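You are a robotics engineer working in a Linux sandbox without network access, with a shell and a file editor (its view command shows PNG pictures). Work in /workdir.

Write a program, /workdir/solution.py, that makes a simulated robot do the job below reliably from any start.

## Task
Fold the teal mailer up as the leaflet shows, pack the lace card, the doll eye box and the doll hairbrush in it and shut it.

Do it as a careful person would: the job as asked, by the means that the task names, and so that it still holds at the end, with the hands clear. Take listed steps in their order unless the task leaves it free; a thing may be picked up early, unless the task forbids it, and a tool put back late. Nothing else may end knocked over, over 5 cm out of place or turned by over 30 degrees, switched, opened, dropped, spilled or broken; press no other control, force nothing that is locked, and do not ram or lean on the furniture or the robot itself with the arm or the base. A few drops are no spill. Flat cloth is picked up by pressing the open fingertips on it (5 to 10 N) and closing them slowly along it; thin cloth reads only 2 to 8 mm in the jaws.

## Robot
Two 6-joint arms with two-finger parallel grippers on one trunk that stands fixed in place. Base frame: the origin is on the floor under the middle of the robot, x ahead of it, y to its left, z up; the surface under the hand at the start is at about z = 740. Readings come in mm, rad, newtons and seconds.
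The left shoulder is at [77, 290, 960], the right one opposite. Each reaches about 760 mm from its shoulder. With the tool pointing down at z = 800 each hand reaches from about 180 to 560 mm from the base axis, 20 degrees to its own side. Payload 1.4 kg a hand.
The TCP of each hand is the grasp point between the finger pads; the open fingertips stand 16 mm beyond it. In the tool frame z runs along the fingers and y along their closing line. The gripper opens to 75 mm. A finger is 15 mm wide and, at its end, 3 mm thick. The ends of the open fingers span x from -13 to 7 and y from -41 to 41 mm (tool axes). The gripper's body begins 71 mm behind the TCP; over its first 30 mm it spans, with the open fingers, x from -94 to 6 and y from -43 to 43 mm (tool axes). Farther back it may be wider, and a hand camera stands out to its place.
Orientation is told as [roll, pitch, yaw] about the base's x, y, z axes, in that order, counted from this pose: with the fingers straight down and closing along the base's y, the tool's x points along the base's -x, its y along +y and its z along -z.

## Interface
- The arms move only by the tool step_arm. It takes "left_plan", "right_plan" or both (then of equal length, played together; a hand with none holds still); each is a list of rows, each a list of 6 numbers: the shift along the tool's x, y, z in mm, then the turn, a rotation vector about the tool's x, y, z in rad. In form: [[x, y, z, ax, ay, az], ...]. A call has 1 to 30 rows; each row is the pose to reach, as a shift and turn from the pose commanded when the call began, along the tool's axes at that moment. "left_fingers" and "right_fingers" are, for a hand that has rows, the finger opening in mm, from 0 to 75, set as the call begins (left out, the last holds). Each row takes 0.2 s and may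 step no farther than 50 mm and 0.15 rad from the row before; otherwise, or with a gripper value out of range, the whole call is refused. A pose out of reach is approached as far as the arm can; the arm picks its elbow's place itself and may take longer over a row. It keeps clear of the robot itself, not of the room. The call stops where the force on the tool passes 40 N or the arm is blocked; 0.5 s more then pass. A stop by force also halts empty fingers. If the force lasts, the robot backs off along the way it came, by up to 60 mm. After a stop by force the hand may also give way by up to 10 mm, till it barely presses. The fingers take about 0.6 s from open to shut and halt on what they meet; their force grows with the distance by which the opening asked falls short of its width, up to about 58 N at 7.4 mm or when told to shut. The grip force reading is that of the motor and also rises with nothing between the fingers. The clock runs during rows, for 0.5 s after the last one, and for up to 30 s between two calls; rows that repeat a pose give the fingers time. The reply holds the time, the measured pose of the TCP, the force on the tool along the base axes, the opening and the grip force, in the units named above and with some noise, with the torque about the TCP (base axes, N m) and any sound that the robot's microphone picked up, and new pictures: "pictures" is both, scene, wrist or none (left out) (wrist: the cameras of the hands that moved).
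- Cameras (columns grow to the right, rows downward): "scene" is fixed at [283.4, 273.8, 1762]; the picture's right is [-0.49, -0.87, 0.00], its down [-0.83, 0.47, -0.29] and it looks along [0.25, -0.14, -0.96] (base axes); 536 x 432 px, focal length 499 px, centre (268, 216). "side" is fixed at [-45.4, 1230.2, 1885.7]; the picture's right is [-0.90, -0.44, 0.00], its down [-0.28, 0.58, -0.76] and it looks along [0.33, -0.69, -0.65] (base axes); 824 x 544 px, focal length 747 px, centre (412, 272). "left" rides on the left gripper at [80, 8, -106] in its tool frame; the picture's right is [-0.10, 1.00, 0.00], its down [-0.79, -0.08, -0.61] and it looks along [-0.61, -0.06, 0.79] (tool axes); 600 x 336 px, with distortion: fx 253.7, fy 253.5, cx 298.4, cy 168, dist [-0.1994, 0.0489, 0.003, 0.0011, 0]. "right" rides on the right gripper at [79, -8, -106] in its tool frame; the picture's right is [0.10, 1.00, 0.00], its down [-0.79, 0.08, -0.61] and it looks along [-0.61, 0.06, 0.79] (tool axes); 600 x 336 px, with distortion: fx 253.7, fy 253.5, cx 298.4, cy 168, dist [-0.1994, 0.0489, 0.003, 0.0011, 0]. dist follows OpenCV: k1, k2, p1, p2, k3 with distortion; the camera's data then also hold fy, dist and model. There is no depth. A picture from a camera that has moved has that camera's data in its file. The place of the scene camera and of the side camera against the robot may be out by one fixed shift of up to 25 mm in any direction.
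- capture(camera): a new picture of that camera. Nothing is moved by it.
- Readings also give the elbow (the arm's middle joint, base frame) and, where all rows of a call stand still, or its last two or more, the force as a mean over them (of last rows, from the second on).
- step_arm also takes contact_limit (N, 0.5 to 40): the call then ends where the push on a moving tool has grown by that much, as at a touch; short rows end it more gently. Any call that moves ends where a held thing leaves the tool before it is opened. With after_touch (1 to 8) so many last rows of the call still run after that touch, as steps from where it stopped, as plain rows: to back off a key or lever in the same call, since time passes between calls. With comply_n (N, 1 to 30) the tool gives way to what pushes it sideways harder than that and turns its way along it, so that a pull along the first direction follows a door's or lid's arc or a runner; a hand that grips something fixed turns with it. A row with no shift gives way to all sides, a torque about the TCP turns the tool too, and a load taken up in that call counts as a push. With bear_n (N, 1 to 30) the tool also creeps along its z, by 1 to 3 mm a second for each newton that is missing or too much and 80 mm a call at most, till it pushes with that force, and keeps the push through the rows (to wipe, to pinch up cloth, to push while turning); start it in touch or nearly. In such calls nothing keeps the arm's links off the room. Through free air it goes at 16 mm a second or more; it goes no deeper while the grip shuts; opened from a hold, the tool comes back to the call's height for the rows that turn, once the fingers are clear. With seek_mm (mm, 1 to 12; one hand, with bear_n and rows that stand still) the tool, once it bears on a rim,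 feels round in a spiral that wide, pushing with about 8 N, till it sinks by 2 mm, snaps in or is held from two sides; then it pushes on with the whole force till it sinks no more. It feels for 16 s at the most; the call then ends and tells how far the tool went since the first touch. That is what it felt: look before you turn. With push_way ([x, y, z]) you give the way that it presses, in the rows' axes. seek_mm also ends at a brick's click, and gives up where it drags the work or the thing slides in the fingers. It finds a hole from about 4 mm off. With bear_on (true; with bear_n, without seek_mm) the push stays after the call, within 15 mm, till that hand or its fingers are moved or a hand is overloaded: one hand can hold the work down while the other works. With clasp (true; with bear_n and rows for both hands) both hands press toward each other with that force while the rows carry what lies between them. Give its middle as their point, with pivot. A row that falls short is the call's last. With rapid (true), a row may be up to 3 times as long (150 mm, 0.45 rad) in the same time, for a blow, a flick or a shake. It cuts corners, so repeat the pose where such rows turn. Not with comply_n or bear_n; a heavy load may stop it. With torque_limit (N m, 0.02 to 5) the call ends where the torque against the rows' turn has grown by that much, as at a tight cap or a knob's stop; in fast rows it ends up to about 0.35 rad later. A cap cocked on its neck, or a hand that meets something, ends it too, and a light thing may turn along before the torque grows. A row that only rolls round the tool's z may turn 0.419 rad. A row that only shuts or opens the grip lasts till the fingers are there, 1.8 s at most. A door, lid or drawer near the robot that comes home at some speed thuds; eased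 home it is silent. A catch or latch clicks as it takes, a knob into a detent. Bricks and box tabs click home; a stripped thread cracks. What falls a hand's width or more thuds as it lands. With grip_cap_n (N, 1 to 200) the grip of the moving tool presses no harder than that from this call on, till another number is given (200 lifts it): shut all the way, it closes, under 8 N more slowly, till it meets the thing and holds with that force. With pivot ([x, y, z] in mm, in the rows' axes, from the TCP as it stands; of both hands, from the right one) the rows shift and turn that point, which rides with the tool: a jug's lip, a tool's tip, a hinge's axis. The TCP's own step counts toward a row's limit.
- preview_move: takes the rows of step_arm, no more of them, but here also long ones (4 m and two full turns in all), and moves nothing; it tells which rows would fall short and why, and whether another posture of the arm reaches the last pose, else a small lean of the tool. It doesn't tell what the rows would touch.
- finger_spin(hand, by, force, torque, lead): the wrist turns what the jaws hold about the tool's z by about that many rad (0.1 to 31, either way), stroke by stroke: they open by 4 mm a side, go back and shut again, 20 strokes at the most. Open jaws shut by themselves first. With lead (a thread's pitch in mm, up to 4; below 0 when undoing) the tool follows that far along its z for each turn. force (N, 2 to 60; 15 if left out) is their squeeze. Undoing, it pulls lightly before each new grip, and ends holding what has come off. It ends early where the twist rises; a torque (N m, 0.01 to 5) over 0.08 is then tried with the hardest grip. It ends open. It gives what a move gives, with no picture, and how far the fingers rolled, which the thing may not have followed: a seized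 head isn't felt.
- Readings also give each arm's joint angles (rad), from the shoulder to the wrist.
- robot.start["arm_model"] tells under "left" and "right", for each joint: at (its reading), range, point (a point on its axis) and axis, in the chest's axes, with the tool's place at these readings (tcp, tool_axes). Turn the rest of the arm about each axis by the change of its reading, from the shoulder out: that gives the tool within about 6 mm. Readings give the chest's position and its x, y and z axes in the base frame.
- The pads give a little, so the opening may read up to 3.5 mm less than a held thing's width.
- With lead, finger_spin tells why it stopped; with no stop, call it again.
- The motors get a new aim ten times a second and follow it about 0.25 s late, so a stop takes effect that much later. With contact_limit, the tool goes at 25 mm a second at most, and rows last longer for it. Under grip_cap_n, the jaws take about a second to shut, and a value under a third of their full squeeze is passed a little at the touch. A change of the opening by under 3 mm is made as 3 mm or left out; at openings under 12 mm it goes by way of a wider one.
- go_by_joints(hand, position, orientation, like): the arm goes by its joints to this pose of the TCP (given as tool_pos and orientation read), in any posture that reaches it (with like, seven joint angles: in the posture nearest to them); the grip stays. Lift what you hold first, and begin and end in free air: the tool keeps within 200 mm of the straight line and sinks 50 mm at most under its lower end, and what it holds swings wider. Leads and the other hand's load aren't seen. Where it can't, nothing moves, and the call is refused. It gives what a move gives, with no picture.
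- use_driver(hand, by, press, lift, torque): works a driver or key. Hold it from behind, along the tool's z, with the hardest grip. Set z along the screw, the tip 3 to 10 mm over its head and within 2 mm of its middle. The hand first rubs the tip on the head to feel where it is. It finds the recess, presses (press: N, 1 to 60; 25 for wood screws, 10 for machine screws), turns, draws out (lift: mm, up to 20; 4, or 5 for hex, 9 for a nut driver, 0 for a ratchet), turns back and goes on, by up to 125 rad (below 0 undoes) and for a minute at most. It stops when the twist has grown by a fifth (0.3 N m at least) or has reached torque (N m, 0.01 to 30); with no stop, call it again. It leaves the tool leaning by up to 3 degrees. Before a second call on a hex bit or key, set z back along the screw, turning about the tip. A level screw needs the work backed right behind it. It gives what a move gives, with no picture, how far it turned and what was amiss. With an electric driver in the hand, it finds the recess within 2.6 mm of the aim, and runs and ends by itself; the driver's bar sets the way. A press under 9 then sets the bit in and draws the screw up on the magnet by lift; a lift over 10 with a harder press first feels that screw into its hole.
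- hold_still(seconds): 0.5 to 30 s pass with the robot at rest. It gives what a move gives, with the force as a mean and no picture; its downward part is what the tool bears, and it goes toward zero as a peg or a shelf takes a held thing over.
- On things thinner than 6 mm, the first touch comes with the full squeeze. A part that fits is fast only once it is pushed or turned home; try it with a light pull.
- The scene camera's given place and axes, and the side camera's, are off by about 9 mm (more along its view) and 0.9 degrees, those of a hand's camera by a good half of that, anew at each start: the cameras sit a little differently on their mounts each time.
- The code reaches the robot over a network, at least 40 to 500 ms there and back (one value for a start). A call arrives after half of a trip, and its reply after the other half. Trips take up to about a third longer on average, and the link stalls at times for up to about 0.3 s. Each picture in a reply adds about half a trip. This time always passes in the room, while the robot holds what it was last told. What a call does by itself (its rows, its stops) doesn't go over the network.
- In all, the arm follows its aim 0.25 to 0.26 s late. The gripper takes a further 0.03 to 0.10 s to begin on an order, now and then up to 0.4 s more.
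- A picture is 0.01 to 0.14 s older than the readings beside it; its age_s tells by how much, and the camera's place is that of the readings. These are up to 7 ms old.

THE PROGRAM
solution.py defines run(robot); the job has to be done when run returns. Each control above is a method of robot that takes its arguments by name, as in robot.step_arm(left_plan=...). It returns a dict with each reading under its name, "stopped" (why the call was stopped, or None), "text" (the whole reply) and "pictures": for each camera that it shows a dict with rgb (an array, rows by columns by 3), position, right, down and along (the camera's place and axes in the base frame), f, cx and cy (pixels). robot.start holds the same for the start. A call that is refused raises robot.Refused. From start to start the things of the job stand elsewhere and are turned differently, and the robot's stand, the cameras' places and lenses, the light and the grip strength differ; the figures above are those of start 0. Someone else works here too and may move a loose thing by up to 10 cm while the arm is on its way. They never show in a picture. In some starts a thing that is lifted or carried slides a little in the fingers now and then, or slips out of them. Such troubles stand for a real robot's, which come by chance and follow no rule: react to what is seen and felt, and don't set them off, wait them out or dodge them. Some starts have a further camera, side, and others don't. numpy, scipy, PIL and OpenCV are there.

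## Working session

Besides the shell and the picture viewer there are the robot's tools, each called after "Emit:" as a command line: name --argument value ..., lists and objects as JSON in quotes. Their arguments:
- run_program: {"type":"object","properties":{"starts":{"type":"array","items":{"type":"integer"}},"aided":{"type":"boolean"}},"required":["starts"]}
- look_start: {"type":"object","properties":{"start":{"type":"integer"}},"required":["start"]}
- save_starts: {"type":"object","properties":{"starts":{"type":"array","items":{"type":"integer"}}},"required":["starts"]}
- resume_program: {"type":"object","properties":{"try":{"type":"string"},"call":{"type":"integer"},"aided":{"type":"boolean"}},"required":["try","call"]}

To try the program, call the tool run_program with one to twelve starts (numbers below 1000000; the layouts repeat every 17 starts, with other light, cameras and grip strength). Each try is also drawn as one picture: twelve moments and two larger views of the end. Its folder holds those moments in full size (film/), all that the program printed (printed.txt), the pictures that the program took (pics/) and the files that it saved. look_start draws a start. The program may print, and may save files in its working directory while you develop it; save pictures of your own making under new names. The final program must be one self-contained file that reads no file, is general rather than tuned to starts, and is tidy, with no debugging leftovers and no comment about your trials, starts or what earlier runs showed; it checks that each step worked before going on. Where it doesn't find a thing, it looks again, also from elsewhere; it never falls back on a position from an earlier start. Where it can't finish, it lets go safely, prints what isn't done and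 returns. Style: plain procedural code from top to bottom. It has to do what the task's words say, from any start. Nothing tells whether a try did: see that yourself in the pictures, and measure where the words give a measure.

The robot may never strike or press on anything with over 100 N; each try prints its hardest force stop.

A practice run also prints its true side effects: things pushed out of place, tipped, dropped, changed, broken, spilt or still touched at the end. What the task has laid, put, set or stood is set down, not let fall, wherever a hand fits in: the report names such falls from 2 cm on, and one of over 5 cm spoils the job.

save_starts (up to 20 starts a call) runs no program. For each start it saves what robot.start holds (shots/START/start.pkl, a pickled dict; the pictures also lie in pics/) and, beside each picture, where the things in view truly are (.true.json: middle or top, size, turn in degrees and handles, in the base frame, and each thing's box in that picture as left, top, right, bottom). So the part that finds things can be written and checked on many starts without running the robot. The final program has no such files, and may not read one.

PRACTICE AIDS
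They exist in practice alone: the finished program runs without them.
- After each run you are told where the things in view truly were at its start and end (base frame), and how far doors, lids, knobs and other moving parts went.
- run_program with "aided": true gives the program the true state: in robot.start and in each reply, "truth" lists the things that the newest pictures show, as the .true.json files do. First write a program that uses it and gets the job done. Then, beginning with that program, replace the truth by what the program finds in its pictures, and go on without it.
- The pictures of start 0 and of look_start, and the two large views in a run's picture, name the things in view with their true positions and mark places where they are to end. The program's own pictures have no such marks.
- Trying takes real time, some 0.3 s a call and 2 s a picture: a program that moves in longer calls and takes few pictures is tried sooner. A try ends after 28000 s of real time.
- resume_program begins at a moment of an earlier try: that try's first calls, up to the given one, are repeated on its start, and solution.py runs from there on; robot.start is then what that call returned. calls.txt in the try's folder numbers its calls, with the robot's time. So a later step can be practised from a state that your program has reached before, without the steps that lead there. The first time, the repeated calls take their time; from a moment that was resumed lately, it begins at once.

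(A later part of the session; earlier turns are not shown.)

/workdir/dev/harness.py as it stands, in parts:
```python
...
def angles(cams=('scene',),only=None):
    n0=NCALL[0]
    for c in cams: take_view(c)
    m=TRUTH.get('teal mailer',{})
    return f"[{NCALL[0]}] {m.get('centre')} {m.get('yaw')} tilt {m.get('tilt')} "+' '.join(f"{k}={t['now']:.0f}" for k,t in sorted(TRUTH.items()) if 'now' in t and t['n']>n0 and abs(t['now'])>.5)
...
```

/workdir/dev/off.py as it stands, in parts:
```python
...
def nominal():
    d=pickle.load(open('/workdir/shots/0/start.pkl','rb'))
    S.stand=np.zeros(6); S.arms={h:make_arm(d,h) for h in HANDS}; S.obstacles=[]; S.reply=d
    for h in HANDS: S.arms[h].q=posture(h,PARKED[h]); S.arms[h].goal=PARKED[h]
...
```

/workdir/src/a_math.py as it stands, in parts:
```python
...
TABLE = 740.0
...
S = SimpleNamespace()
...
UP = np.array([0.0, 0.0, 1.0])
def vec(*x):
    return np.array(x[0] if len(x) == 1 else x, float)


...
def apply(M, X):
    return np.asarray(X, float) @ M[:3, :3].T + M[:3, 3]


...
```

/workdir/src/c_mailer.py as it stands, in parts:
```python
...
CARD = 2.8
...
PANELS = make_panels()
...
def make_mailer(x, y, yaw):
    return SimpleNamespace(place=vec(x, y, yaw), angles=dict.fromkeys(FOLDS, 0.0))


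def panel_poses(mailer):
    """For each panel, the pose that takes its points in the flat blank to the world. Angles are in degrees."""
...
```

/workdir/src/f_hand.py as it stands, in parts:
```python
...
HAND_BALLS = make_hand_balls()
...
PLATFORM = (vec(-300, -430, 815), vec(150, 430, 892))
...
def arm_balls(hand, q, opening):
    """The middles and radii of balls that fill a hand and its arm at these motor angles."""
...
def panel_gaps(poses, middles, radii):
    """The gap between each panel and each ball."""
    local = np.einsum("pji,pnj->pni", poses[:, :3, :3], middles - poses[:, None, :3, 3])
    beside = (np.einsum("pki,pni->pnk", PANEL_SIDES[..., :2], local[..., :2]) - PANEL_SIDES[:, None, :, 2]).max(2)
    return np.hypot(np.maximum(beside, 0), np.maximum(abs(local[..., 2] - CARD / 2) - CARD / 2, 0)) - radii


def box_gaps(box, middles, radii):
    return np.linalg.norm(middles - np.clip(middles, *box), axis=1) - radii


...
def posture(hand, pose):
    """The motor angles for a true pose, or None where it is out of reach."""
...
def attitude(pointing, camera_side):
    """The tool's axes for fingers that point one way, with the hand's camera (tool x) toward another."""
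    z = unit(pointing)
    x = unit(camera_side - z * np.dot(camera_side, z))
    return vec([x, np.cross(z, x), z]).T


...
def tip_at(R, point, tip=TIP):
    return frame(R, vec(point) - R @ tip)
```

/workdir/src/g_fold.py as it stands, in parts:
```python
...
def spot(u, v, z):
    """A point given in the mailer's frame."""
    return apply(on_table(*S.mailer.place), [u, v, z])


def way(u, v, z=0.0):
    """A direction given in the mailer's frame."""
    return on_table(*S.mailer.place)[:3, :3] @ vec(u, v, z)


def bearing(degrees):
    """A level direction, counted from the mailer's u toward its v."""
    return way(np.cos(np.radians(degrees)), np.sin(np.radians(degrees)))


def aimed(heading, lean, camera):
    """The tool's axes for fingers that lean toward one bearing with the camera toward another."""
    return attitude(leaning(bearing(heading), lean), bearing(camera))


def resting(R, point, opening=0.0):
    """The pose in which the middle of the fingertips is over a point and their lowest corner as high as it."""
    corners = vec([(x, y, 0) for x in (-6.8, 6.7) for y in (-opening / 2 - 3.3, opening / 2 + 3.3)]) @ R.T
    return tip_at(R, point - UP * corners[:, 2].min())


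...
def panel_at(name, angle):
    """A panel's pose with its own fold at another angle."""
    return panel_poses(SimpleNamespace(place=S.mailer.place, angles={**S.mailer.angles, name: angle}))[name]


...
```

```bash
cd /workdir && cat src/d_vision.py src/d_vision2.py src/e_start.py
```

```text
# ---------------------------------------------------------------- seeing

# A finger's edges as its camera sees them (tool frame, y from the finger's inner face).
FINGER_CORNERS = vec([[9.32, 2.24, 8.31], [9.34, 7.37, -20.41], [9.78, 21.58, -48.43],
                      [10.83, -0.86, 12.37], [-2.44, -1.52, 10.53], [-43.19, 0.97, -34.16]])


def project(picture, camera, points):
    local = (np.asarray(points, float) - camera[:3, 3]) @ camera[:3, :3]
    depth = np.maximum(local[..., 2], 1e-3)
    x, y = np.clip(local[..., 0] / depth, -9, 9), np.clip(local[..., 1] / depth, -9, 9)
    if "dist" in picture:
        k1, k2, p1, p2, k3 = picture["dist"]
        r = x * x + y * y
        grow = 1 + r * (k1 + r * (k2 + r * k3))
        x, y = x * grow + 2 * p1 * x * y + p2 * (r + 2 * x * x), y * grow + p1 * (r + 2 * y * y) + 2 * p2 * x * y
    return np.stack([picture["f"] * x + picture["cx"], picture.get("fy", picture["f"]) * y + picture["cy"]], -1)


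def take_view(name):
    """A new picture, with what is known of its camera's place."""
    view = SimpleNamespace(name=name, picture=call("capture", camera=name)["pictures"][name])
    rgb = view.picture["rgb"].astype(np.float32)
    view.teal, view.bright = (rgb[..., 1] + rgb[..., 2]) / 2 - rgb[..., 0], rgb[..., 1]
    if name in HANDS:
        arm = S.arms[name]
        view.q, view.way, view.opening = arm.q.copy(), arm.way.copy(), S.reply[name + "_grip_width"]
        view.torques = weight_torques(arm, arm.q)
        view.camera = true_pose(name) @ true_mount(arm)
    else:
        view.camera = S.fixed_cameras.setdefault(name, camera_pose(view.picture))
    return view


def from_above(view, image, corner, size, z=TABLE, pitch=2.0):
    """An image of the view laid on a level plane; its rows run along x and its columns along y from the corner."""
    x, y = np.meshgrid(*[corner[i] + np.arange(0, size[i], pitch) for i in (0, 1)], indexing="ij")
    pixels = project(view.picture, view.camera, np.stack([x, y, np.full_like(x, z)], -1)).astype(np.float32)
    return cv2.remap(image, pixels[..., 0], pixels[..., 1], cv2.INTER_LINEAR)


def profiles(image, pixels, normals, reach):
    offsets = np.arange(-reach - 5, reach + 5.01, 0.5)
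    at = pixels[:, None] + offsets[None, :, None] * normals[:, None]
    return offsets, map_coordinates(image, [at[..., 1], at[..., 0]], order=1, cval=np.nan)


def step_place(offsets, values, best):
    """The middle of the fall in each profile around its sample number best + 10."""
    falls, rows, near = np.nan_to_num(values[:, :-2] - values[:, 2:]), np.arange(len(best)), np.arange(-4, 5)
    weights = np.clip(falls[rows[:, None], best[:, None] + 9 + near], 0, None)
    weights = np.clip(weights - 0.3 * weights.max(1, keepdims=True), 0, None)
    return offsets[best + 10] + 0.5 * (weights @ near) / (weights.sum(1) + 1e-9)


def picture_normals(view, camera, points, tangents, outward):
    pixels = project(view.picture, camera, points)
    along = unit(project(view.picture, camera, points + 0.3 * tangents) - pixels)
    normals = np.c_[along[:, 1], -along[:, 0]]
    return pixels, normals * np.sign(((project(view.picture, camera, points + 0.3 * outward) - pixels) * normals).sum(1))[:, None]


def find_rims(view, camera, mailer, reach):
    """Where the mailer's silhouette lies in a picture, within reach pixels of where the model has it."""
    poses, eye = panel_poses(mailer), camera[:3, 3]
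    stack = vec(list(poses.values()))[RIM_PANEL]
    R, origin = stack[:, :3, :3], stack[:, :3, 3]
    flat = RIM_POINT + UP * CARD * (((eye - origin) * R[:, :, 2]).sum(1) > CARD / 2)[:, None]
    points, outward = np.einsum("nij,nj->ni", R, flat) + origin, np.einsum("nij,nj->ni", R, RIM_NORMAL)
    tangents, sight = np.cross(outward, R[:, :, 2]), points - eye
    across = unit(np.cross(tangents, sight))
    across *= np.sign((across * outward).sum(1))[:, None]
    pixel = np.linalg.norm(sight, axis=1, keepdims=True) / view.picture["f"]
    keep = (ray_hits(poses, eye, points - 0.3 * outward).min(1) > 0.985) & (unit(sight) @ camera[:3, 2] > 0.47)
    keep &= abs((unit(sight) * R[:, :, 2]).sum(1)) > 0.12
    for gap in (1.0, 3.5):
        keep &= np.isinf(ray_hits(poses, eye, points + across * pixel * gap).min(1))
    pixels, normals = picture_normals(view, camera, points[keep], tangents[keep], outward[keep])
    offsets, teal = profiles(view.teal, pixels, normals, reach)
    bright = np.nan_to_num(profiles(view.bright, pixels, normals, reach)[1])
    fall = np.nan_to_num(teal[:, :-4] - teal[:, 4:], nan=-1)[:, 8:-8]
    inner, outer = teal[:, 5:-15], teal[:, 20:]
    fall[~((bright[:, 20:] > 62) & (outer < 0.45 * inner) & (inner > 0.22 * bright[:, 5:-15]))] = -1
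    best = (fall / (1 + (offsets[10:-10] / (2 * reach)) ** 2)).argmax(1)
    found = fall[np.arange(len(best)), best] > 9
    seen = pixels + step_place(offsets, teal, best)[:, None] * normals
    return SimpleNamespace(panel=RIM_PANEL[keep][found], flat=flat[keep][found], seen=seen[found], normals=normals[found],
                           expected=RIM_PANEL[keep])


def rim_misses(view, camera, poses, rims):
    stack = poses[rims.panel]
    points = np.einsum("nij,nj->ni", stack[:, :3, :3], rims.flat) + stack[:, :3, 3]
    return ((project(view.picture, camera, points) - rims.seen) * rims.normals).sum(1)


def fit_pose(pose, find, misses, spread, reaches):
    """Refines a camera's pose by edges; gives it with the information (inverse covariance) that the edges hold."""
    x, information, good = np.zeros(6), np.zeros((6, 6)), 0
    for reach in reaches:
        edges = find(pose @ nudge(x), reach)
        if len(edges.seen) < 12:
            return pose, np.zeros((6, 6)), 0
        for _ in range(4):
            r, Jm = jacobian(lambda y: misses(pose @ nudge(y), edges), x, spread * 1e-3)
            weights = 1 / (1 + (r / (reach / 7)) ** 2) / (reach / 4) ** 2
            information = Jm.T @ (Jm * weights[:, None])
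            x = x - np.linalg.solve(information + np.diag(spread ** -2.0), Jm.T @ (weights * r) + x / spread ** 2)
        good = int((abs(r) < 0.6).sum())
    return pose @ nudge(x), information, good


def locate_camera(view, mailer, spread, reaches):
    poses = vec(list(panel_poses(mailer).values()))
    return fit_pose(view.camera, lambda camera, reach: find_rims(view, camera, mailer, reach),
                    lambda camera, rims: rim_misses(view, camera, poses, rims), spread, reaches)


def find_fingers(view, mount, reach):
    """Where the fingers' edges lie in a hand's picture, within reach pixels of where this mount has them."""
    lines = [(0, 1, 8, (0, 1, 0)), (1, 2, 8, (0, 1, 0)), (0, 3, 1, (0, 0, 1))]
    if view.opening > 20:
        lines += [(3, 4, 3, (0, -1, 0)), (4, 5, 8, (0, -1, 0))]
    rows = []
    for a, b, count, outward in lines:
        along = FINGER_CORNERS[b] - FINGER_CORNERS[a]
        for t in np.linspace(0, 1, count + 2)[1:-1]:
            rows += [vec([FINGER_CORNERS[a] + t * along + (0, view.opening / 2, 0), unit(along), outward]) * (1, s, 1) for s in (-1, 1)]
    points, tangents, outward = vec(rows).transpose(1, 0, 2)
    pixels, normals = picture_normals(view, mount, points, tangents, outward)
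    offsets, bright = profiles(view.bright, pixels, normals, reach)
    level = np.log(np.nan_to_num(bright) + 25)
    rise = np.where(bright[:, 6:-14] < 75, (level[:, 4:] - level[:, :-4])[:, 8:-8], 0)
    best = rise.argmax(1)
    found = rise[np.arange(len(best)), best] > 0.3
    seen = pixels + step_place(offsets, -bright, best)[:, None] * normals
    return SimpleNamespace(points=points[found], seen=seen[found], normals=normals[found])


def locate_mount(view):
    arm = S.arms[view.name]
    return fit_pose(true_mount(arm), lambda mount, reach: find_fingers(view, mount, reach),
                    lambda mount, e: ((project(view.picture, mount, e.points) - e.seen) * e.normals).sum(1),
                    ARM_SPREAD[24:], (20, 12, 6, 3, 3))


def search_blank(views):
    """The place (x, y, yaw) at which the flat blank best covers the teal on the table, and the share covered."""
    corner, size, pitch = vec(-150, -800), (1400, 1600), 5.0
    teal = sum(from_above(v, (v.teal > 0.25 * v.bright + 4).astype(np.float32), corner, size, pitch=pitch) for v in views)
    score, best = np.where(teal > 0.5, 1.0, -0.15).astype(np.float32), (-np.inf, None)
    for yaw in np.radians(np.arange(-180, 180, 3)):
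        shape = np.zeros((141, 141), np.float32)
        for panel in PANELS.values():
            cells = (panel.outline @ turn([0, 0, yaw])[:2, :2].T / pitch + 70)[:, ::-1]
            cv2.fillPoly(shape, [np.round(cells).astype(np.int32)], 1.0)
        rim = cv2.dilate(shape, np.ones((9, 9))) - shape
        _, value, _, (column, row) = cv2.minMaxLoc(cv2.matchTemplate(score, shape - rim, cv2.TM_CCORR) / shape.sum())
        if value > best[0]:
            best = value, vec(*(corner + pitch * (vec(row, column) + 70)), yaw)
    return best[1], best[0]


# ---------------------------------------------------------------- calibrating

STAND_SPREAD = vec(6, 6, 15, 0.02, 0.02, 0.01)
FIXED_SPREAD = vec(18, 18, 25, 0.016, 0.016, 0.016)
POSE_NOISE = vec(0.3, 0.3, 0.3, 0.0012, 0.0012, 0.0012)


def whitener(information, noise):
    """A matrix that scales a pose's miss to unit spread, given the edges' information and the model's own noise."""
    covariance = np.linalg.inv(information + np.diag((300 * noise) ** -2.0)) + np.diag(noise ** 2)
    return np.linalg.cholesky(np.linalg.inv(covariance)).T


def add_sighting(view, wide):
    """Keeps where a hand's camera stood against the flat blank and against its own fingers."""
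    spread = vec(12, 12, 12, 0.04, 0.04, 0.04) if wide else vec(5, 5, 5, 0.015, 0.015, 0.015)
    camera, information, good = locate_camera(view, S.mailer, spread, (36, 24, 14, 8, 4, 3, 3) if wide else (16, 8, 4, 3, 3))
    mount, mount_information, mount_good = locate_mount(view)
    if good < 60:
        return False
    S.sightings.append(SimpleNamespace(
        hand=view.name, q=view.q, way=view.way, torques=view.torques, stay=len(S.stays) - 1,
        camera=inverse(on_table(*S.mailer.place)) @ camera, white=whitener(information, POSE_NOISE),
        mount=mount, mount_white=whitener(mount_information * (mount_good > 20), 5 * POSE_NOISE)))
    return True


def calibrate():
    """Fits both arms' errors, the stand's and the blank's places to all sightings so far."""
    def misses(x, sighting):
        arm = S.arms[sighting.hand]
        errors, stand, place = x[:30], x[30:36], x[36:]
        mount = arm.mount @ nudge(errors[24:])
        tool = base_pose(arm, errors, stand) @ forward(arm, link_angles(errors, sighting.q, sighting.way, sighting.torques))[0]
        return np.r_[sighting.white @ twist_of(inverse(on_table(*place) @ sighting.camera) @ tool @ mount),
                     sighting.mount_white @ twist_of(inverse(sighting.mount) @ mount)]

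    x = np.r_[S.arms["left"].errors, S.arms["right"].errors, S.stand, np.ravel(S.stays)]
    guess = np.r_[ARM_GUESS, ARM_GUESS, np.zeros(6), np.ravel(S.stays)]
    spread = np.r_[ARM_SPREAD, ARM_SPREAD, STAND_SPREAD, [40, 40, 0.2] * len(S.stays)]
    for _ in range(3):
        normal, slope, sizes = np.diag(spread ** -2.0), (x - guess) / spread ** 2, []
        for sighting in S.sightings:
            used = np.r_[30 * HANDS.index(sighting.hand) + np.arange(30), 60:66, 66 + 3 * sighting.stay + np.arange(3)]
            r, Jm = jacobian(lambda y: misses(y, sighting), x[used], spread[used] * 1e-3)
            weights = np.repeat([1 / (1 + (part ** 2).sum() / 40) for part in (r[:6], r[6:])], 6)
            normal[np.ix_(used, used)] += Jm.T @ (Jm * weights[:, None])
            slope[used] += Jm.T @ (weights * r)
            sizes.append((np.linalg.norm(r[:6]), np.linalg.norm(r[6:])))
        x = x - np.linalg.solve(normal, slope)
    S.arms["left"].errors, S.arms["right"].errors, S.stand = x[:30], x[30:60], x[60:66]
    S.stays = list(x[66:].reshape(-1, 3))
    S.mailer.place = S.stays[-1].copy()
    return vec(sizes)


# ---------------------------------------------------------------- following the mailer

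VIEW_SPREAD = {True: vec(0.6, 0.6, 0.6, 0.002, 0.002, 0.002), False: vec(1.5, 1.5, 1.5, 0.0015, 0.0015, 0.0015)}


def fit_mailer(views, shift, folds, reaches):
    """Fits the mailer's place (off by about shift mm) and these folds (name: degrees of doubt) to its silhouette."""
    names, count = list(folds), 3 + len(folds)
    guess = np.r_[S.mailer.place, [S.mailer.angles[n] for n in names], np.zeros(6 * len(views))]
    spread = np.r_[shift, shift, shift / 150, list(folds.values()), np.ravel([VIEW_SPREAD[v.name in HANDS] for v in views])]

    def shaped(x):
        return SimpleNamespace(place=x[:3], angles={**S.mailer.angles, **dict(zip(names, x[3:count]))})

    x = guess.copy()
    for reach in reaches:
        rims = [find_rims(v, v.camera @ nudge(x[count + 6 * i:][:6]), shaped(x), reach) for i, v in enumerate(views)]
        for _ in range(3):
            steps = spread * 1e-3
            poses = [vec(list(panel_poses(shaped(x + np.eye(len(x))[k] * steps[k] * (k < count))).values())) for k in range(count + 1)]
            normal, slope, good = np.diag(spread ** -2.0), (x - guess) / spread ** 2, np.zeros(len(PANELS))
            for i, (view, edges) in enumerate(zip(views, rims)):
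                own = np.arange(6) + count + 6 * i
                r, camera_part = jacobian(lambda y: rim_misses(view, view.camera @ nudge(y), poses[-1], edges), x[own], steps[own])
                camera = view.camera @ nudge(x[own])
                Jm = np.column_stack([(rim_misses(view, camera, poses[k], edges) - r) / steps[k] for k in range(count)] + [camera_part])
                weights, used = 1 / (1 + (r / (reach / 7)) ** 2) / (reach / 3) ** 2, np.r_[:count, own]
                normal[np.ix_(used, used)] += Jm.T @ (Jm * weights[:, None])
                slope[used] += Jm.T @ (weights * r)
                good += np.bincount(edges.panel[abs(r) < 1], minlength=len(PANELS))
            x = x - np.linalg.solve(normal, slope)
    S.mailer = shaped(x)
    return dict(zip(PANELS, good)), np.sqrt(np.diag(np.linalg.inv(normal)))[:count]
# ---------------------------------------------------------------- getting ready

PARKED = {hand: frame(turn([0, 0, 0.5 * s]) @ DOWN, [230, 430 * s, 1020]) for hand, s in SIDES.items()}


def begin(robot):
    S.robot, S.reply, S.stand = robot, robot.start, np.zeros(6)
    S.arms = {hand: make_arm(robot.start, hand) for hand in HANDS}
    S.fixed_cameras, S.sightings, S.stays, S.obstacles = {}, [], [], []
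    for hand in HANDS:
        here = read_pose(robot.start, hand)
        jump(hand, frame(here[:3, :3], [*here[:2, 3], max(here[2, 3], 1000)]))
        follow(hand, [PARKED[hand]], step=45)


def viewpoints(hand, count, seed):
    """Varied poses of a hand from which its camera sees much of the blank, in a short order."""
    arm, random, chosen = S.arms[hand], np.random.default_rng(seed), []
    middle = apply(on_table(*S.mailer.place), [40, 0, 0])
    for _ in range(300 * count):
        place = middle + random.uniform((-130, -200, 70), (60, 200, 190))
        heading = np.arctan2(*(place - arm.points[0])[1::-1])
        R = turn([0, 0, heading + random.uniform(-1.6, 1.6)]) @ turn([*random.uniform(-0.6, 0.6, 2), 0]) @ DOWN
        pose = frame(R, place)
        eye, sight = apply(pose, [80, 0, -106]), R @ vec(-0.4, 0, 0.9)
        if sight[2] > -0.65 or np.linalg.norm(eye + sight * (TABLE - eye[2]) / sight[2] - middle) > 110:
            continue
        if min(eye[0], place[0]) < 210 or place[0] > 560:
            continue
        q, miss = motor_angles(hand, pose, arm.q)
        if miss < 0.5 and min((q - arm.limits[:, 0]).min(), (arm.limits[:, 1] - q).min()) > 0.15:
            chosen.append((q, pose))
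        if len(chosen) == count:
            break
    return sorted(chosen, key=lambda c: c[0][5])


def swing(hand, q, fingers=None):
    """Moves by the joints to these motor angles."""
    arm = S.arms[hand]
    n = int(np.ceil(max(abs(q - arm.q) / vec(0.08, 0.08, 0.08, 0.12, 0.12, 0.14)))) + 1
    send({hand: [arm.q + (q - arm.q) * min(i / n, 1) for i in range(1, n + 3)]}, {hand: fingers})
    arm.goal = true_pose(hand)


def learn_arm(hand, count, seed=0):
    """Looks at the flat blank from many poses and calibrates the arm by it."""
    for number, (q, _) in enumerate(viewpoints(hand, count, seed)):
        swing(hand, q, fingers=75 * (number % 2))
        call("hold_still", seconds=0.5)
        known = sum(s.hand == hand for s in S.sightings)
        if add_sighting(take_view(hand), wide=known < 4) and known in (0, 1, 3):
            calibrate()
    return calibrate()
```

```bash
cd /workdir && cat mk.sh dev/harness.py dev/off.py dev/lg.py dev/show.py dev/e9.py; cat runs/026_start5/printed.txt; ls runs/026_start5 runs/026_start5/pics | head -80
```

```text
#!/bin/bash
cd /workdir; cat src/*.py dev/harness.py "$@" > solution.py; python3 -m py_compile solution.py
# ---- development harness (not part of the final program)
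import pickle, os, time, json
np.set_printoptions(precision=1, suppress=True, linewidth=200)
LOG=[]; NCALL=[0]; TRUTH={}
_call=call
def call(name,**a):
    r=_call(name,**a); NCALL[0]+=1
    for t in r.get('truth',[]): TRUTH[t['name'].replace('teal mailer ','')]=dict(t,n=NCALL[0])
    if r.get('stopped'): print('STOPPED',NCALL[0],r['stopped'])
    for l in r['text'].split('\n'):
        if 'out of reach' in l: print('  REACH',NCALL[0],l[:6],l[55:200])
        if any(w in l.lower() for w in('sound','click','thud','heard')): print('  SOUND',NCALL[0],l)
    LOG.append(dict(n=NCALL[0],name=name,r={k:v for k,v in r.items() if k!='pictures'},true={h:true_pose(h) for h in HANDS},q={h:S.arms[h].q.copy() for h in HANDS},aim={h:S.arms[h].aim.copy() for h in HANDS},goal={h:getattr(S.arms[h],'goal',None) for h in HANDS}))
    return r
_take=take_view; VIEWS=[]
def take_view(name):
    v=_take(name); v.n=NCALL[0]; v.truth={k:t for k,t in TRUTH.items() if t['n']==NCALL[0]}
    import copy
    w=copy.copy(v); del w.teal,w.bright; w.mailer=copy.deepcopy(getattr(S,'mailer',None)); w.hands={h:true_pose(h) for h in HANDS}; w.qs={h:S.arms[h].q.copy() for h in HANDS}; w.openings={h:S.reply[h+'_grip_width'] for h in HANDS}; VIEWS.append(w); return v
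def checkpoint(name):
    call('hold_still',seconds=0.5)
    d={k:v for k,v in vars(S).items() if k!='robot'}
    pickle.dump((d,NCALL[0]),open(f'ck_{name}.pkl','wb')); print('CHECKPOINT',name,'call',NCALL[0],'t',S.reply['time_s'])
def restore(robot,run,name):
    import glob
    d,n=pickle.load(open(glob.glob(f'/workdir/runs/{run:03d}_*/ck_{name}.pkl')[0],'rb')); vars(S).update(d); S.robot=robot; NCALL[0]=n
    for a in S.arms.values(): a.push=getattr(a,'push',np.zeros(3)); a.extra=getattr(a,'extra',np.zeros(3))
    if abs(robot.start['time_s']-S.reply['time_s'])>.3: print('TIME MISMATCH',robot.start['time_s'],S.reply['time_s'])
    print('resumed; off by',[np.abs(vec(robot.start[h+'_tool_pos'])-S.reply[h+'_tool_pos']).max().round(2) for h in HANDS])
def angles(cams=('scene',),only=None):
    n0=NCALL[0]
    for c in cams: take_view(c)
    m=TRUTH.get('teal mailer',{})
    return f"[{NCALL[0]}] {m.get('centre')} {m.get('yaw')} tilt {m.get('tilt')} "+' '.join(f"{k}={t['now']:.0f}" for k,t in sorted(TRUTH.items()) if 'now' in t and t['n']>n0 and abs(t['now'])>.5)
def dump(): pickle.dump(dict(log=LOG,views=VIEWS,S={k:v for k,v in vars(S).items() if k!='robot'}),open('log.pkl','wb'))
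def run(robot):
    t=time.time()
    try: main(robot)
    finally: dump(); print('real',round(time.time()-t),'cpu',round(time.process_time()))
def tname(k): return k.replace(' wall top',' top').replace(' wall','').replace('lid wing','wing').replace('tuck flap','tuck')
def note(label,cams=('scene',)):
    n0=NCALL[0]; views=[take_view(c) for c in cams]
    m=TRUTH.get('teal mailer',{}); A={tname(k):t['now'] for k,t in TRUTH.items() if 'now' in t and t['n']>n0}
    short=lambda k:''.join(w[0].upper() for w in k.split()[:-1])+k.split()[-1]
    print(f"{label} [{NCALL[0]}] {m.get('centre')} {m.get('yaw',0)+90:.0f} t{m.get('tilt')}",' '.join(f"{short(k)}={a:.0f}" for k,a in sorted(A.items()) if abs(a)>1.5),'F',*[np.round(S.reply[h+'_contact_force']).astype(int) for h in HANDS])
    return views
def sync(label,cams=('scene','left','right'),shift=4):
    views=note(label,cams)
    S.mailer.angles.update({tname(k):t['now'] for k,t in TRUTH.items() if 'now' in t and tname(k) in FOLDS})
    m=TRUTH['teal mailer']; S.mailer.place=vec(m['centre'][0]-2.5,m['centre'][1]+4,np.radians(m['yaw']+90))
    good,sd=fit_mailer([v for v in views if v.name in HANDS],1.5,{},(8,4,3))
    print('   fit',S.mailer.place[:2],round(np.degrees(S.mailer.place[2]),1),int(sum(good.values())),sd[:2])
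def here(h): return apply(inverse(on_table(*S.mailer.place)),fingertip(h))
def rep(h,s,c=('side',)): note(f'{s} push {S.arms[h].push} x {S.arms[h].extra} tip {here(h)} lag {apply(S.arms[h].goal,TIP)-fingertip(h)}',c)
# offline access to the program's code
import sys; sys.path.insert(0,'/workdir/dev')
from util import load,wr,grid,proj,rect
import pickle,glob,copy,time
for _f in sorted(glob.glob('/workdir/src/*.py')): exec(compile(open(_f).read(),_f,'exec'))
np.set_printoptions(precision=1, suppress=True, linewidth=200)
def nominal():
    d=pickle.load(open('/workdir/shots/0/start.pkl','rb'))
    S.stand=np.zeros(6); S.arms={h:make_arm(d,h) for h in HANDS}; S.obstacles=[]; S.reply=d
    for h in HANDS: S.arms[h].q=posture(h,PARKED[h]); S.arms[h].goal=PARKED[h]
def check(hand,pose,opening,angles=None,label='',skip=(),mate=None):
    """prints reach margin and clearances of a pose"""
    if angles: S.mailer.angles.update(angles)
    arm=S.arms[hand]; q=posture(hand,pose)
    if q is None: print(label,'UNREACHABLE',pose[:3,3],pose[:3,2]*10); return None
    arm.q=q; arm.opening=opening; m,r=arm_balls(hand,q,opening); n=len(HAND_BALLS); body=np.r_[~FINGERTIP,np.ones(len(r)-n,bool)]
    g=panel_gaps(vec(list(panel_poses(S.mailer).values())),m[body],r[body]).min(1); names=list(PANELS)
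    o=[i for i in np.argsort(g) if names[i] not in skip][:2]
    mm,mr=arm_balls(other(hand),S.arms[other(hand)].q,S.arms[other(hand)].opening)
    mg=np.minimum(q-arm.limits[:,0],arm.limits[:,1]-q)
    print(label,'q',np.degrees(q).round().astype(int),'lim %d'%np.degrees(mg.min()),'table %d'%(m[body,2]-r[body]-TABLE).min(),'plat %d'%box_gaps(PLATFORM,m[:-3],r[:-3]).min(),'mate %d'%(cdist(m,mm)-r[:,None]-mr).min(),' '.join('%s %d'%(names[i],g[i]) for i in o),'ymin %d'%(m[:n+3,1]-r[:n+3]).min() if hand=='right' else '')
    return q
def held(name,angles,point,pointing,side):
    m=SimpleNamespace(place=S.mailer.place,angles={**S.mailer.angles,**angles})
    return panel_poses(m)[name]@frame(attitude(vec(pointing),vec(side)),point)
def stats(hand,pose,opening):
    arm=S.arms[hand]; q=posture(hand,pose)
    if q is None: return None
    m,r=arm_balls(hand,q,opening); n=len(HAND_BALLS); body=np.r_[HAND_BALLS[:,2]<-35,np.ones(len(r)-n,bool)]
    return np.degrees(np.minimum(q-arm.limits[:,0],arm.limits[:,1]-q).min()),(m[body,2]-r[body]-TABLE).min(),box_gaps(PLATFORM,m[:-3],r[:-3]).min()
def search(LB,spots,idx,n=3,hand='right',heads=range(30,121,15),leans=(25,38,50,57)):
  for u,v in spots:
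    res=[]
    for hd in heads:
     for lean in leans:
      for c in range(0,360,30):
        pose=resting(aimed(hd,lean,c),spot(u,v,CARD)); st=stats(hand,pose,0)
        if st is None or st[0]<15 or st[1]<12 or st[2]<35: continue
        m,r=arm_balls(hand,posture(hand,pose),0); keep=np.r_[~FINGERTIP,np.ones(len(r)-len(FINGERTIP),bool)]
        g=min(panel_gaps(P,m[keep],r[keep])[idx].min() for P,_ in LB); g2=min((cdist(m,lm)-r[:,None]-lr).min() for _,(lm,lr) in LB)
        res.append((int(min(g,g2-5)),u,v,hd,lean,c,np.round(st),int(g),int(g2)))
    res.sort(key=lambda r:-r[0]); [print(r) for r in res[:n]]
def shot(hand,pose,op=0): return (vec(list(panel_poses(S.mailer).values())),arm_balls(hand,posture(hand,pose),op))
# lg.py run hand lo hi : tip (mailer frame at end), goal error, force
exec(open('/workdir/dev/off.py').read())
L=load(sys.argv[1]); h=sys.argv[2]; lo,hi=int(sys.argv[3]),int(sys.argv[4])
for e in L['log']:
    if lo<=e['n']<=hi and e['name']!='capture':
        t=apply(e['true'][h],TIP); g=apply(e['goal'][h],TIP); r=e['r']
        print(e['n'],'%.0fs'%r['time_s'],'tip',t-[0,0,740],'err',t-g,'rot %.1f'%np.degrees(np.linalg.norm(rotvec_of(e['true'][h][:3,:3].T@e['goal'][h][:3,:3]))),'F',r[h+'_contact_force'],'w',r[h+'_grip_width'],'aim-q',((e['aim'][h]-e['q'][h])*1000).round().astype(int),r['stopped'] or '')
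        if len(sys.argv)>5: print(r['text'][:int(sys.argv[5])])
import sys; sys.path.insert(0,'/workdir/dev')
from util import *
if __name__=='__main__':
    # show.py run cols scale crop(x0,y0,x1,y1|-) n | lo-hi[:cam] ...
    V=load(sys.argv[1])['views']; cols=int(sys.argv[2]); sc=float(sys.argv[3]); crop=sys.argv[4]; ims=[]
    for a in sys.argv[5:]:
        r=a.split(':'); lo,hi=map(int,(r[0].split('-')*2)[:2])
        for v in V:
            if lo<=v.n<=hi and (len(r)<2 or v.name in r[1]):
                im=v.picture['rgb']
                if v.name in('left','right'): im=im[::-1,::-1]
                if crop!='-': x0,y0,x1,y1=map(int,crop.split(',')); im=im[y0:y1,x0:x1]
                im=cv2.resize(im,None,fx=sc,fy=sc,interpolation=cv2.INTER_CUBIC if sc>1 else cv2.INTER_AREA); im=(255*(im/255)**.8).astype(np.uint8)
                cv2.putText(im,f'{v.n} {v.name}',(3,14),0,.5,(255,255,0),1); ims.append(im)
    wr('a',grid(ims,cols))
def main(robot):
    restore(robot,12,'placed')
    fold_front_wall(); sync('front',('scene','side','left'))
    checkpoint('front')
    fold_back_wall(); sync('back',('scene','side','left'))
    checkpoint('back')
resumed; off by [np.float64(0.1), np.float64(0.1)]
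rubbed push [ 7.8 -0.  -3. ] x [0.  0.2 1.1] tip [-111.6   43.5   42.3] lag [-10.9   4.7   2.4] [115] [380.0, 95.0, 741.0] 1 t0 front=36 F [-7  1 -2] [-2 -4 13]
one [118] [380.0, 95.0, 741.0] 1 t0 front=13 F [ 2 -2 -2] [-2 -2 13]
   fit [375.8  99.2] 0.9 89 [0.6 1. ]
rubbed push [ 3.  -0.9 -1. ] x [ 0.  -1.   1.6] tip [-70.2  48.4  56.2] lag [ 1.5 -0.4  0.7] [133] [380.0, 95.0, 741.0] 1 t0 front=87 F [-6  2  0] [-2 -3 14]
125 push [ 3.   0.6 -1.3] x [-0.6  0.6  0.6] tip [-32.3  46.8  51.8] lag [-0.6  1.2 -0.2] [139] [380.0, 95.0, 741.0] 1 t0 front=123 F [-5 -2  5] [-2 -2 13]
138 push [ 4.   0.8 -3.1] x [-0.9  0.7 -0. ] tip [-21.9  48.   44. ] lag [-0.5 -0.  -0.1] [143] [380.0, 95.0, 741.0] 1 t0 front=136 LFear=-2 RFear=-2 F [-8  2  4] [-1 -2 13]
143 push [ 5.5  0.8 -5.9] x [-0.7  0.6  0.1] tip [-18.5  48.4  41.1] lag [-0.3 -0.4 -0.7] [146] [380.0, 95.0, 741.0] 1 t0 front=140 LFear=-10 RFear=-10 F [-6 -2  6] [-2 -2 13]
148 push [ 6.5  0.7 -9. ] x [-0.6  0.5  0.5] tip [-16.1  48.6  37.7] lag [ 0.5 -0.6 -1.2] [149] [380.0, 95.0, 741.0] 1 t0 front=144 LFear=-19 RFear=-19 F [-10  -1  11] [-2 -2 13]
150 push [  7.8   0.6 -12.2] x [-0.6  0.4  0.5] tip [-14.   48.7  34.8] lag [-0.4 -0.8  0. ] [152] [380.0, 95.0, 741.0] 1 t0 front=148 LFear=-28 RFear=-28 F [-10   0  12] [-2 -2 13]
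front [158] [379.0, 95.0, 741.0] 1 t0 front=82 LFear=-11 RFear=-11 F [ 1  1 -2] [ 3  3 -1]
   fit [377.   98.7] 0.6 47 [0.8 1.1]
CHECKPOINT front call 159 t 223.1
rubbed push [ 0.6 -8.2 -2.6] x [0.6 0.  1.6] tip [195.1 136.9  38.1] lag [2.8 3.8 3. ] [172] [380.0, 95.0, 742.0] 0 t0 Lwing=35 F [-2  8  0] [ 1  0 14]
wing [175] [380.0, 95.0, 742.0] 0 t0 Lwing=13 F [4 0 0] [ 0  0 14]
   fit [377.1  99.7] 0.5 99 [0.7 0.8]
rubbed push [ 1.  -2.8 -0.7] x [1.  0.  0.4] tip [195.6 119.1  44.7] lag [ 2.5  2.  -0.3] [187] [380.0, 95.0, 742.0] 0 t0 Lwing=63 F [0 3 0] [ 2  1 14]
wing [190] [380.0, 95.0, 742.0] 0 t0 Lwing=30 F [10 -1 -2] [ 0  0 14]
   fit [378.   99.2] 0.4 103 [0.7 0.7]
lifted [220] [381.0, 95.0, 741.0] 0 t0 back=14 front=71 LFear=-10 Lwing=36 lid=-2 RFear=-10 F [-6 -1  1] [-3  0 18]
   fit [378.7  98.6] -0.0 69 [0.7 0.7]
CHECKPOINT b45 call 221 t 305.9
120 push [ 1.4  0.1 -1.8] x [ 0.5 -0.3 -2.4] tip [37.5 76.  73.5] lag [-3.6 -4.   8.1] [234] [381.0, 95.0, 741.0] 0 t0 back=14 front=71 LFear=-10 Lwing=27 lid=-2 RFear=-10 F [ 1 -1 -4] [-2  0 18]
135 push [ 0.7 -0.8 -2.1] x [ 0.5 -0.8 -2. ] tip [ 6.4 73.8 58.7] lag [ 0.6 -1.8  7.7] [240] [375.0, 48.0, 745.0] 19 t3 back=15 front=74 LFear=-10 Lwing=27 RFear=-11 F [ 2  1 -2] [ 1  3 -1]
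144 push [-0.1 -1.  -6.1] x [ 0.5 -1.  -2. ] tip [-10.7  76.9  39.2] lag [ 8.2 -4.9 17.8] [244] [375.0, 48.0, 744.0] 19 t3 back=15 front=74 LFear=-10 Lwing=27 F [ 3  1 -2] [ 2  2 -2]
148 push [ 0.1 -1.  -8.3] x [ 0.5 -1.  -2. ] tip [-13.9  81.6  28.9] lag [ 7.6 -9.6 23.6] [247] [375.0, 48.0, 744.0] 19 t3 back=15 front=74 LFear=-10 Lwing=27 F [-1  1 -3] [ 3  2 -1]
150 push [  0.3  -1.  -10.5] x [ 0.5 -1.  -2. ] tip [-13.1  85.3  21.6] lag [  5.1 -13.3  28.5] [250] [375.0, 48.0, 744.0] 19 t3 back=15 front=74 LFear=-10 Lwing=27 F [ 1  2 -1] [ 3  2 -2]
back [259] [375.0, 48.0, 744.0] 19 t3 front=74 Lwing=27 lid=-2 F [-2 -4  2] [ 2  2 -1]
   fit [372.2  52.8] 19.4 32 [1.1 1.4]
CHECKPOINT back call 260 t 342.5
real 116 cpu 2
runs/026_start5:
calls.txt
ck_b45.pkl
ck_back.pkl
ck_front.pkl
film
film.png
log.pkl
pics
printed.txt
solution.py

runs/026_start5/pics:
143_side.json
143_side.png
145_scene.json
145_scene.png
146_left.json
146_left.png
162_side.json
162_side.png
168_side.json
168_side.png
169_scene.json
169_scene.png
172_side.json
172_side.png
173_scene.json
173_scene.png
175_side.json
175_side.png
176_scene.json
176_scene.png
178_side.json
178_side.png
179_scene.json
179_scene.png
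181_side.json
181_side.png
182_scene.json
182_scene.png
186_scene.json
186_scene.png
187_side.json
187_side.png
188_left.json
188_left.png
203_left.json
203_left.png
205_scene.json
205_scene.png
206_left.json
206_left.png
218_left.json
218_left.png
221_scene.json
221_scene.png
222_left.json
222_left.png
252_scene.json
252_scene.png
253_side.json
253_side.png
254_left.json
254_left.png
268_side.json
268_side.png
274_side.json
274_side.png
275_scene.json
275_scene.png
278_side.json
278_side.png
279_scene.json
279_scene.png
281_side.json
281_side.png
282_scene.json
282_scene.png
284_side.json
```

View /workdir/start0/pics/000_side.png

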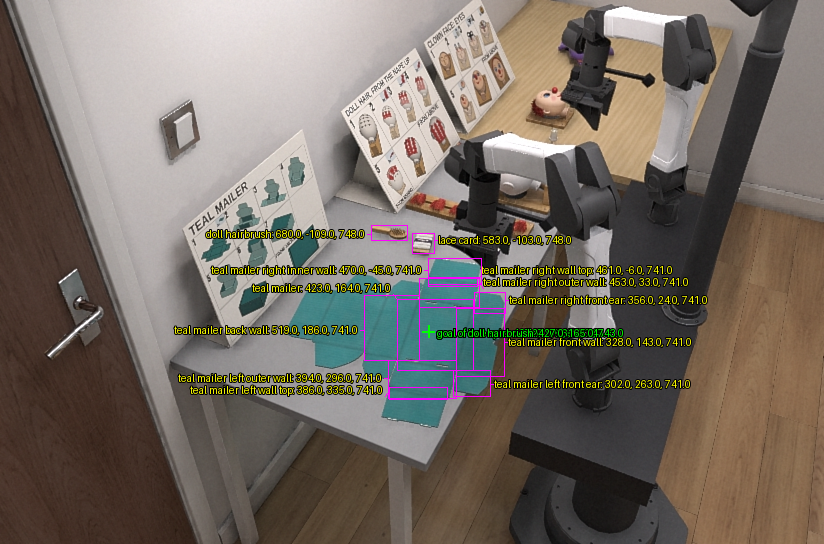

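```bash
cd /workdir && python3 dev/lg.py 26 left 191 220; python3 dev/lg.py 26 right 191 200; python3 dev/show.py 26 2 1 - 218-220
```

```text
191 265s tip [573.4 267.1  49.2] err [-0.5 -0.3 -3.2] rot 0.3 F [5.0, -1.6, -0.9] w 0.0 aim-q [ -5 -20   9  -4  -6  -4] 
192 268s tip [573.4 267.2  49.3] err [-0.5 -0.2 -3.1] rot 0.3 F [4.3, -2.0, -0.7] w 0.0 aim-q [ -4 -20   9  -4  -6  -4] 
193 269s tip [573.3 267.3  49.4] err [-0.6 -0.1 -3. ] rot 0.3 F [5.1, -0.2, 0.1] w 0.0 aim-q [ -4 -19   9  -4  -6  -3] 
194 272s tip [573.3 267.4  49.4] err [-0.6  0.  -3. ] rot 0.3 F [4.4, -1.3, -1.4] w 0.0 aim-q [ -4 -20  11  -6  -5  -4] 
195 276s tip [554.6 265.3  29.1] err [-0.2 -0.3 -0.9] rot 0.3 F [1.0, 0.6, 1.5] w 0.0 aim-q [  3  24 -10  12 -10  -1] 
196 278s tip [552.1 259.6   4.7] err [-2.7 -1.  -1.3] rot 0.9 F [-1.5, -0.3, 1.9] w 0.0 aim-q [ 4 17 -2 -6 -6  1] 
197 281s tip [557.  196.9   2.3] err [-2.3 -1.7 -2.7] rot 0.9 F [4.9, 2.5, -2.4] w 0.0 aim-q [  9 -23  13  -9   4   6] 
198 282s tip [557.4 194.3   8.3] err [-1.7 -2.3 -0.9] rot 0.8 F [0.3, 0.8, -0.6] w 0.0 aim-q [  7 -27   6  -6 -19   8] 
199 283s tip [556.9 194.4  13.3] err [-1.8 -2.2 -0.1] rot 0.6 F [5.5, 1.2, -2.7] w 0.0 aim-q [ -2 -27   6   7 -19  -1] 
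200 284s tip [556.5 195.5  18.2] err [-1.5 -1.1 -1.4] rot 0.6 F [4.4, 0.8, -4.1] w 0.0 aim-q [ -2 -33  10   3 -21   1] 
201 284s tip [555.9 197.5  24.6] err [-1.   0.9 -1.2] rot 0.8 F [4.7, 1.5, -3.3] w 0.0 aim-q [ -1 -39  19 -11 -24  20] 
202 285s tip [553.9 196.7  34.2] err [-1.   0.1  0.1] rot 0.4 F [6.8, 3.0, -4.0] w 0.0 aim-q [  7 -28   0  13 -32  12] 
203 286s tip [552.2 196.9  41.9] err [-0.1  0.3 -0.2] rot 0.3 F [9.0, 4.0, -6.5] w 0.0 aim-q [  7 -31   5  13 -34   6] 
204 288s tip [549.8 196.4  52.3] err [ 1.4 -0.1  0.5] rot 0.3 F [5.7, 2.4, -3.4] w 0.0 aim-q [  6 -32  13  16 -38  14] 
205 288s tip [545.4 197.7  61.3] err [1.9 1.2 0.1] rot 0.4 F [4.9, 1.3, -3.3] w 0.0 aim-q [  4 -31  15  23 -38   6] 
206 290s tip [539.2 198.3  73.3] err [2.5 1.8 1.5] rot 0.6 F [9.4, 3.6, -3.9] w 0.0 aim-q [  8 -27  20  27 -44  13] 
207 290s tip [532.7 198.6  81.2] err [ 3.9  2.2 -0.4] rot 1.1 F [6.2, 2.5, -3.0] w 0.0 aim-q [ 10 -27  18  33 -42  10] 
208 292s tip [520.3 199.4  91.3] err [ 2.   3.1 -0.7] rot 1.0 F [6.0, 2.7, -2.9] w 0.0 aim-q [ 12 -19   9  57 -47   3] 
209 293s tip [509.6 199.4  98.1] err [ 2.8  3.2 -2.9] rot 1.3 F [9.9, 4.0, -2.6] w 0.0 aim-q [ 11 -25  23  42 -44  16] 
210 294s tip [494.5 199.4 106.7] err [ 0.4  3.3 -1.8] rot 0.5 F [8.0, 3.1, -3.1] w 0.0 aim-q [ 14 -17  13  51 -54   5] 
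211 295s tip [478.4 198.1 112.4] err [-2.2  2.1 -2.1] rot 0.3 F [7.8, 4.8, -3.1] w 0.0 aim-q [ 13 -12   8  48 -53   9] 
212 296s tip [464.3 197.3 115.4] err [-2.2  1.4 -3.3] rot 0.4 F [8.3, 4.1, -3.0] w 0.0 aim-q [ 11 -18  14  38 -51   6] 
213 297s tip [443.7 191.9 122.4] err [-8.3 -3.9  1.2] rot 2.5 F [1.8, 1.1, -0.7] w 0.0 aim-q [  6 -16   5  19 -20   0] 
214 298s tip [429.1 189.4 124.4] err [-8.2 -6.3  2.5] rot 2.7 F [3.4, 2.9, -1.5] w 0.0 aim-q [  0 -16   6  -1   3  -3] 
215 299s tip [417.3 190.1 122.9] err [-5.3 -5.5  2.1] rot 1.9 F [3.1, 1.9, -0.6] w 0.0 aim-q [ -5 -19  16 -25   7   5] 
216 300s tip [405.9 192.6 118.7] err [-2.3 -2.8  0.7] rot 0.8 F [3.0, 0.9, -1.1] w 0.0 aim-q [ -5 -15   9 -13   5  -1] 
217 304s tip [537.  197.9  68.8] err [-2.  -0.5  0.5] rot 0.4 F [-5.8, -1.2, 0.8] w 0.0 aim-q [  4  21 -24  13  10   3] 
191 265s tip [576.   37.7  31.3] err [ 0.4 -2.8 -3.3] rot 0.4 F [0.6, 0.4, -1.7] w 0.0 aim-q [  0 -22  -7   5   9  -4] 
192 268s tip [353.  157.3  30.5] err [-2.6 -1.7 -3.2] rot 0.7 F [2.8, 6.3, -1.2] w 0.0 aim-q [  2 -18   7   5  10  -6] 
193 269s tip [352.5 158.7  11.2] err [-3.1 -0.4 -0.5] rot 0.4 F [-0.5, 0.1, 3.1] w 0.0 aim-q [ -2  15  10 -15   4   2] 
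194 272s tip [334.1 158.    1.7] err [-21.5  -1.   -4. ] rot 4.2 F [-3.4, -0.2, 16.3] w 0.0 aim-q [-18 110  48  52  -6  -6] 
195 276s tip [333.9 158.    1.6] err [-21.7  -1.1  -4.1] rot 4.2 F [-3.5, -0.2, 17.5] w 0.0 aim-q [-19 108  50  49  -7  -6] 
196 278s tip [333.9 158.    1.6] err [-21.7  -1.1  -4.1] rot 4.2 F [-3.6, -0.3, 17.8] w 0.0 aim-q [-19 108  50  49  -7  -6] 
197 281s tip [333.9 157.9   1.6] err [-21.7  -1.2  -4.1] rot 4.2 F [-2.9, -1.1, 17.2] w 0.0 aim-q [-18 109  49  49  -7  -6] 
198 282s tip [334.  157.9   1.6] err [-21.6  -1.2  -4.1] rot 4.2 F [-3.1, -0.2, 18.1] w 0.0 aim-q [-18 109  50  49  -7  -6] 
199 283s tip [334.  157.9   1.6] err [-21.6  -1.2  -4.1] rot 4.2 F [-2.9, -1.9, 17.6] w 0.0 aim-q [-18 109  50  49  -7  -6] 
200 284s tip [334.  157.9   1.6] err [-21.6  -1.2  -4.1] rot 4.2 F [-2.9, -1.2, 18.7] w 0.0 aim-q [-18 109  50  49  -7  -6] 
```

```bash
cd /workdir && cat >> dev/off.py <<'E'
def gaps(shots,skip={}):
    """shots: list of (angles, {hand:(pose,opening)}); returns dict of worst gaps"""
    out={}
    def put(k,v): out[k]=min(out.get(k,999),v)
    names=list(PANELS)
    for ang,hands in shots:
        P=vec(list(panel_poses(SimpleNamespace(place=S.mailer.place,angles={**S.mailer.angles,**ang})).values())); B={}
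        for h,(pose,op) in hands.items():
            arm=S.arms[h]; key=(h,pose.tobytes(),op)
            if key not in CACHE:
                q=posture(h,pose); CACHE[key]=None if q is None else (q,arm_balls(h,q,op))
                if q is not None: arm.q=q
            if CACHE[key] is None: put(h+' reach',-99); continue
            q,(m,r)=CACHE[key]; B[h]=(m,r); n=len(HAND_BALLS)
            put(h+' lim',np.degrees(np.minimum(q-arm.limits[:,0],arm.limits[:,1]-q).min()))
            body=np.r_[HAND_BALLS[:,2]<-35,np.ones(len(r)-n,bool)]
            put(h+' table',(m[body,2]-r[body]-TABLE).min()); put(h+' plat',box_gaps(PLATFORM,m[:-3],r[:-3]).min()-20)
            g=panel_gaps(P,m,r)
            for i,nm in enumerate(names): put(h+':'+nm,(g[i][body].min()+5 if nm in skip.get(h,()) else g[i].min()))
        if len(B)==2: put('mate',(cdist(B['left'][0],B['right'][0])-B['left'][1][:,None]-B['right'][1]).min())
    return out
CACHE={}
def worst(g,n=5): return ' '.join('%s %d;'%(k,v) for k,v in sorted(g.items(),key=lambda kv:kv[1])[:n])
def climb(f,x,step,n=300,seed=0,lo=None,hi=None):
    rnd=np.random.default_rng(seed); x=vec(x); step=vec(step)
    def sc(x):
        v=vec(list(f(x).values())); return -4*np.log(np.exp(-np.clip(v,-99,200)/4).sum())
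    b=sc(x)
    for i in range(n):
        y=x+step*rnd.normal(size=len(x))*(rnd.random(len(x))<.4)*(1-.7*i/n)
        if lo is not None: y=np.clip(y,lo,hi)
        s=sc(y)
        if s>b: x,b=y,s
    CACHE.clear(); return x,b
E
cat > tmp/d1.py <<'E'
exec(open('/workdir/dev/off.py').read())
nominal(); S.mailer=make_mailer(375,100,0); S.mailer.angles.update({'back':80,'left wing':30})
FLAT=['floor','left outer','right outer','left top','right top','left inner','right inner']
def f(x,cw,ch):
    u,dv,hd,ln,cam,v0,l0,f1,l1,f2,l2=x
    H=resting(aimed(hd,ln,ch+cam),spot(u,v0+dv,CARD)); shots=[]
    for a in (0,45,70,90,110,128,148):
        fw=np.interp(a,(45,90,148),(0,f1,f2)); sd=np.interp(a,(45,90,148),(l0,l1,l2))
        R=attitude(way(np.tan(np.radians(fw)),-np.tan(np.radians(sd)),-1),bearing(cw))
        pt=apply(panel_at('front',a),(-133.8,v0,0))-way(3.3,0) if a<60 else apply(panel_at('front',a),(-121,v0,-4))
        shots.append(({'front':a},{'left':(tip_at(R,pt+(2*UP if a==0 else 0)),0),'right':(H,0)}))
    return gaps(shots,{'left':FLAT+['front','left front ear','right front ear'],'right':FLAT})
for cw in (90,270):
  for ch in (270,90):
    x,b=climb(lambda x:f(x,cw,ch),[28,0,85,28,0,50,10,15,20,30,25],[6,4,8,6,15,10,6,6,6,6,6],n=260,lo=[0,-12,40,0,-90,20,0,0,0,0,0],hi=[50,12,130,57,90,75,20,40,45,50,45])
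    print(cw,ch,x.round(),round(b),worst(f(x,cw,ch)))
E
time python3 tmp/d1.py
```

```text
90 270 [ 23. -11.  87.  30.   3.  20.  20.  14.  36.  38.  44.] 6 right:front 10; right:lid 11; left lim 14; mate 14; right:back 19;
90 90 [34.  2. 71. 25. 21. 48. 20. 27.  4. 45.  2.] -13 right:lid -11; right:back -6; right lim 5; right:right wing 14; right:front 15;
270 270 [ 27. -12.  79.  28.   2.  50.  20.  26.  24.  29.  36.] 7 right:front 12; left lim 12; right:lid 13; mate 15; left plat 20;
270 90 [ 20. -12.  58.  26.  21.  73.  20.  30.  31.  39.  42.] -4 right:front 0; right:lid 1; right lim 2; right:back 5; mate 6;
real	0m26.713s
user	0m26.208s
sys	0m0.149s
```

```bash
cd /workdir && sed -i '/^for cw in/,$d' tmp/d1.py && cat >> tmp/d1.py <<'E'
for cw,ch,ca in ((90,270,0),(270,270,0),(180,270,0),(90,180,0),(90,0,0)):
    x,b=climb(lambda x:f(x,cw,ch),[26,-15,85,30,0,55,15,20,25,35,38],[6,4,8,6,15,10,6,6,6,6,6],n=350,lo=[0,-22,40,0,-90,40,0,0,0,0,0],hi=[50,12,130,57,90,75,20,40,45,50,45])
    print(cw,ch,x.round(),round(b),worst(f(x,cw,ch),7))
E
time python3 tmp/d1.py
```

```text
90 270 [ 36. -22.  69.  29.  -4.  41.  20.  20.  34.  33.  45.] 8 right:lid 13; mate 14; right:front 14; left lim 15; right:right front ear 18; left plat 20; right:back 21;
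270 270 [ 35. -22.  68.  27.   2.  65.  19.  19.  31.  41.  44.] 9 right:front 13; right:lid 15; left lim 16; left:left front ear 19; left plat 20; mate 21; right:back 21;
180 270 [ 26. -22.  84.  27.  -5.  42.  20.  30.  30.  38.  37.] -42 left plat -42; right:lid 8; mate 10; right:front 12; right:right front ear 17; right:back 17; left lim 18;
90 180 [ 22. -18.  80.  28.  -6.  75.   0.  17.  17.  20.  45.] -11 right:lid -7; right:back -7; mate -4; right:tuck 0; right:front 8; left plat 20; left lim 25;
90 0 [ 34. -22. 103.  37. -32.  58.  14.  21.   6.  38.  28.] -1 right:lid 0; right:front 8; right:back 14; left lim 14; right lim 15; mate 17; left plat 20;
real	0m41.880s
user	0m40.046s
sys	0m0.175s
```

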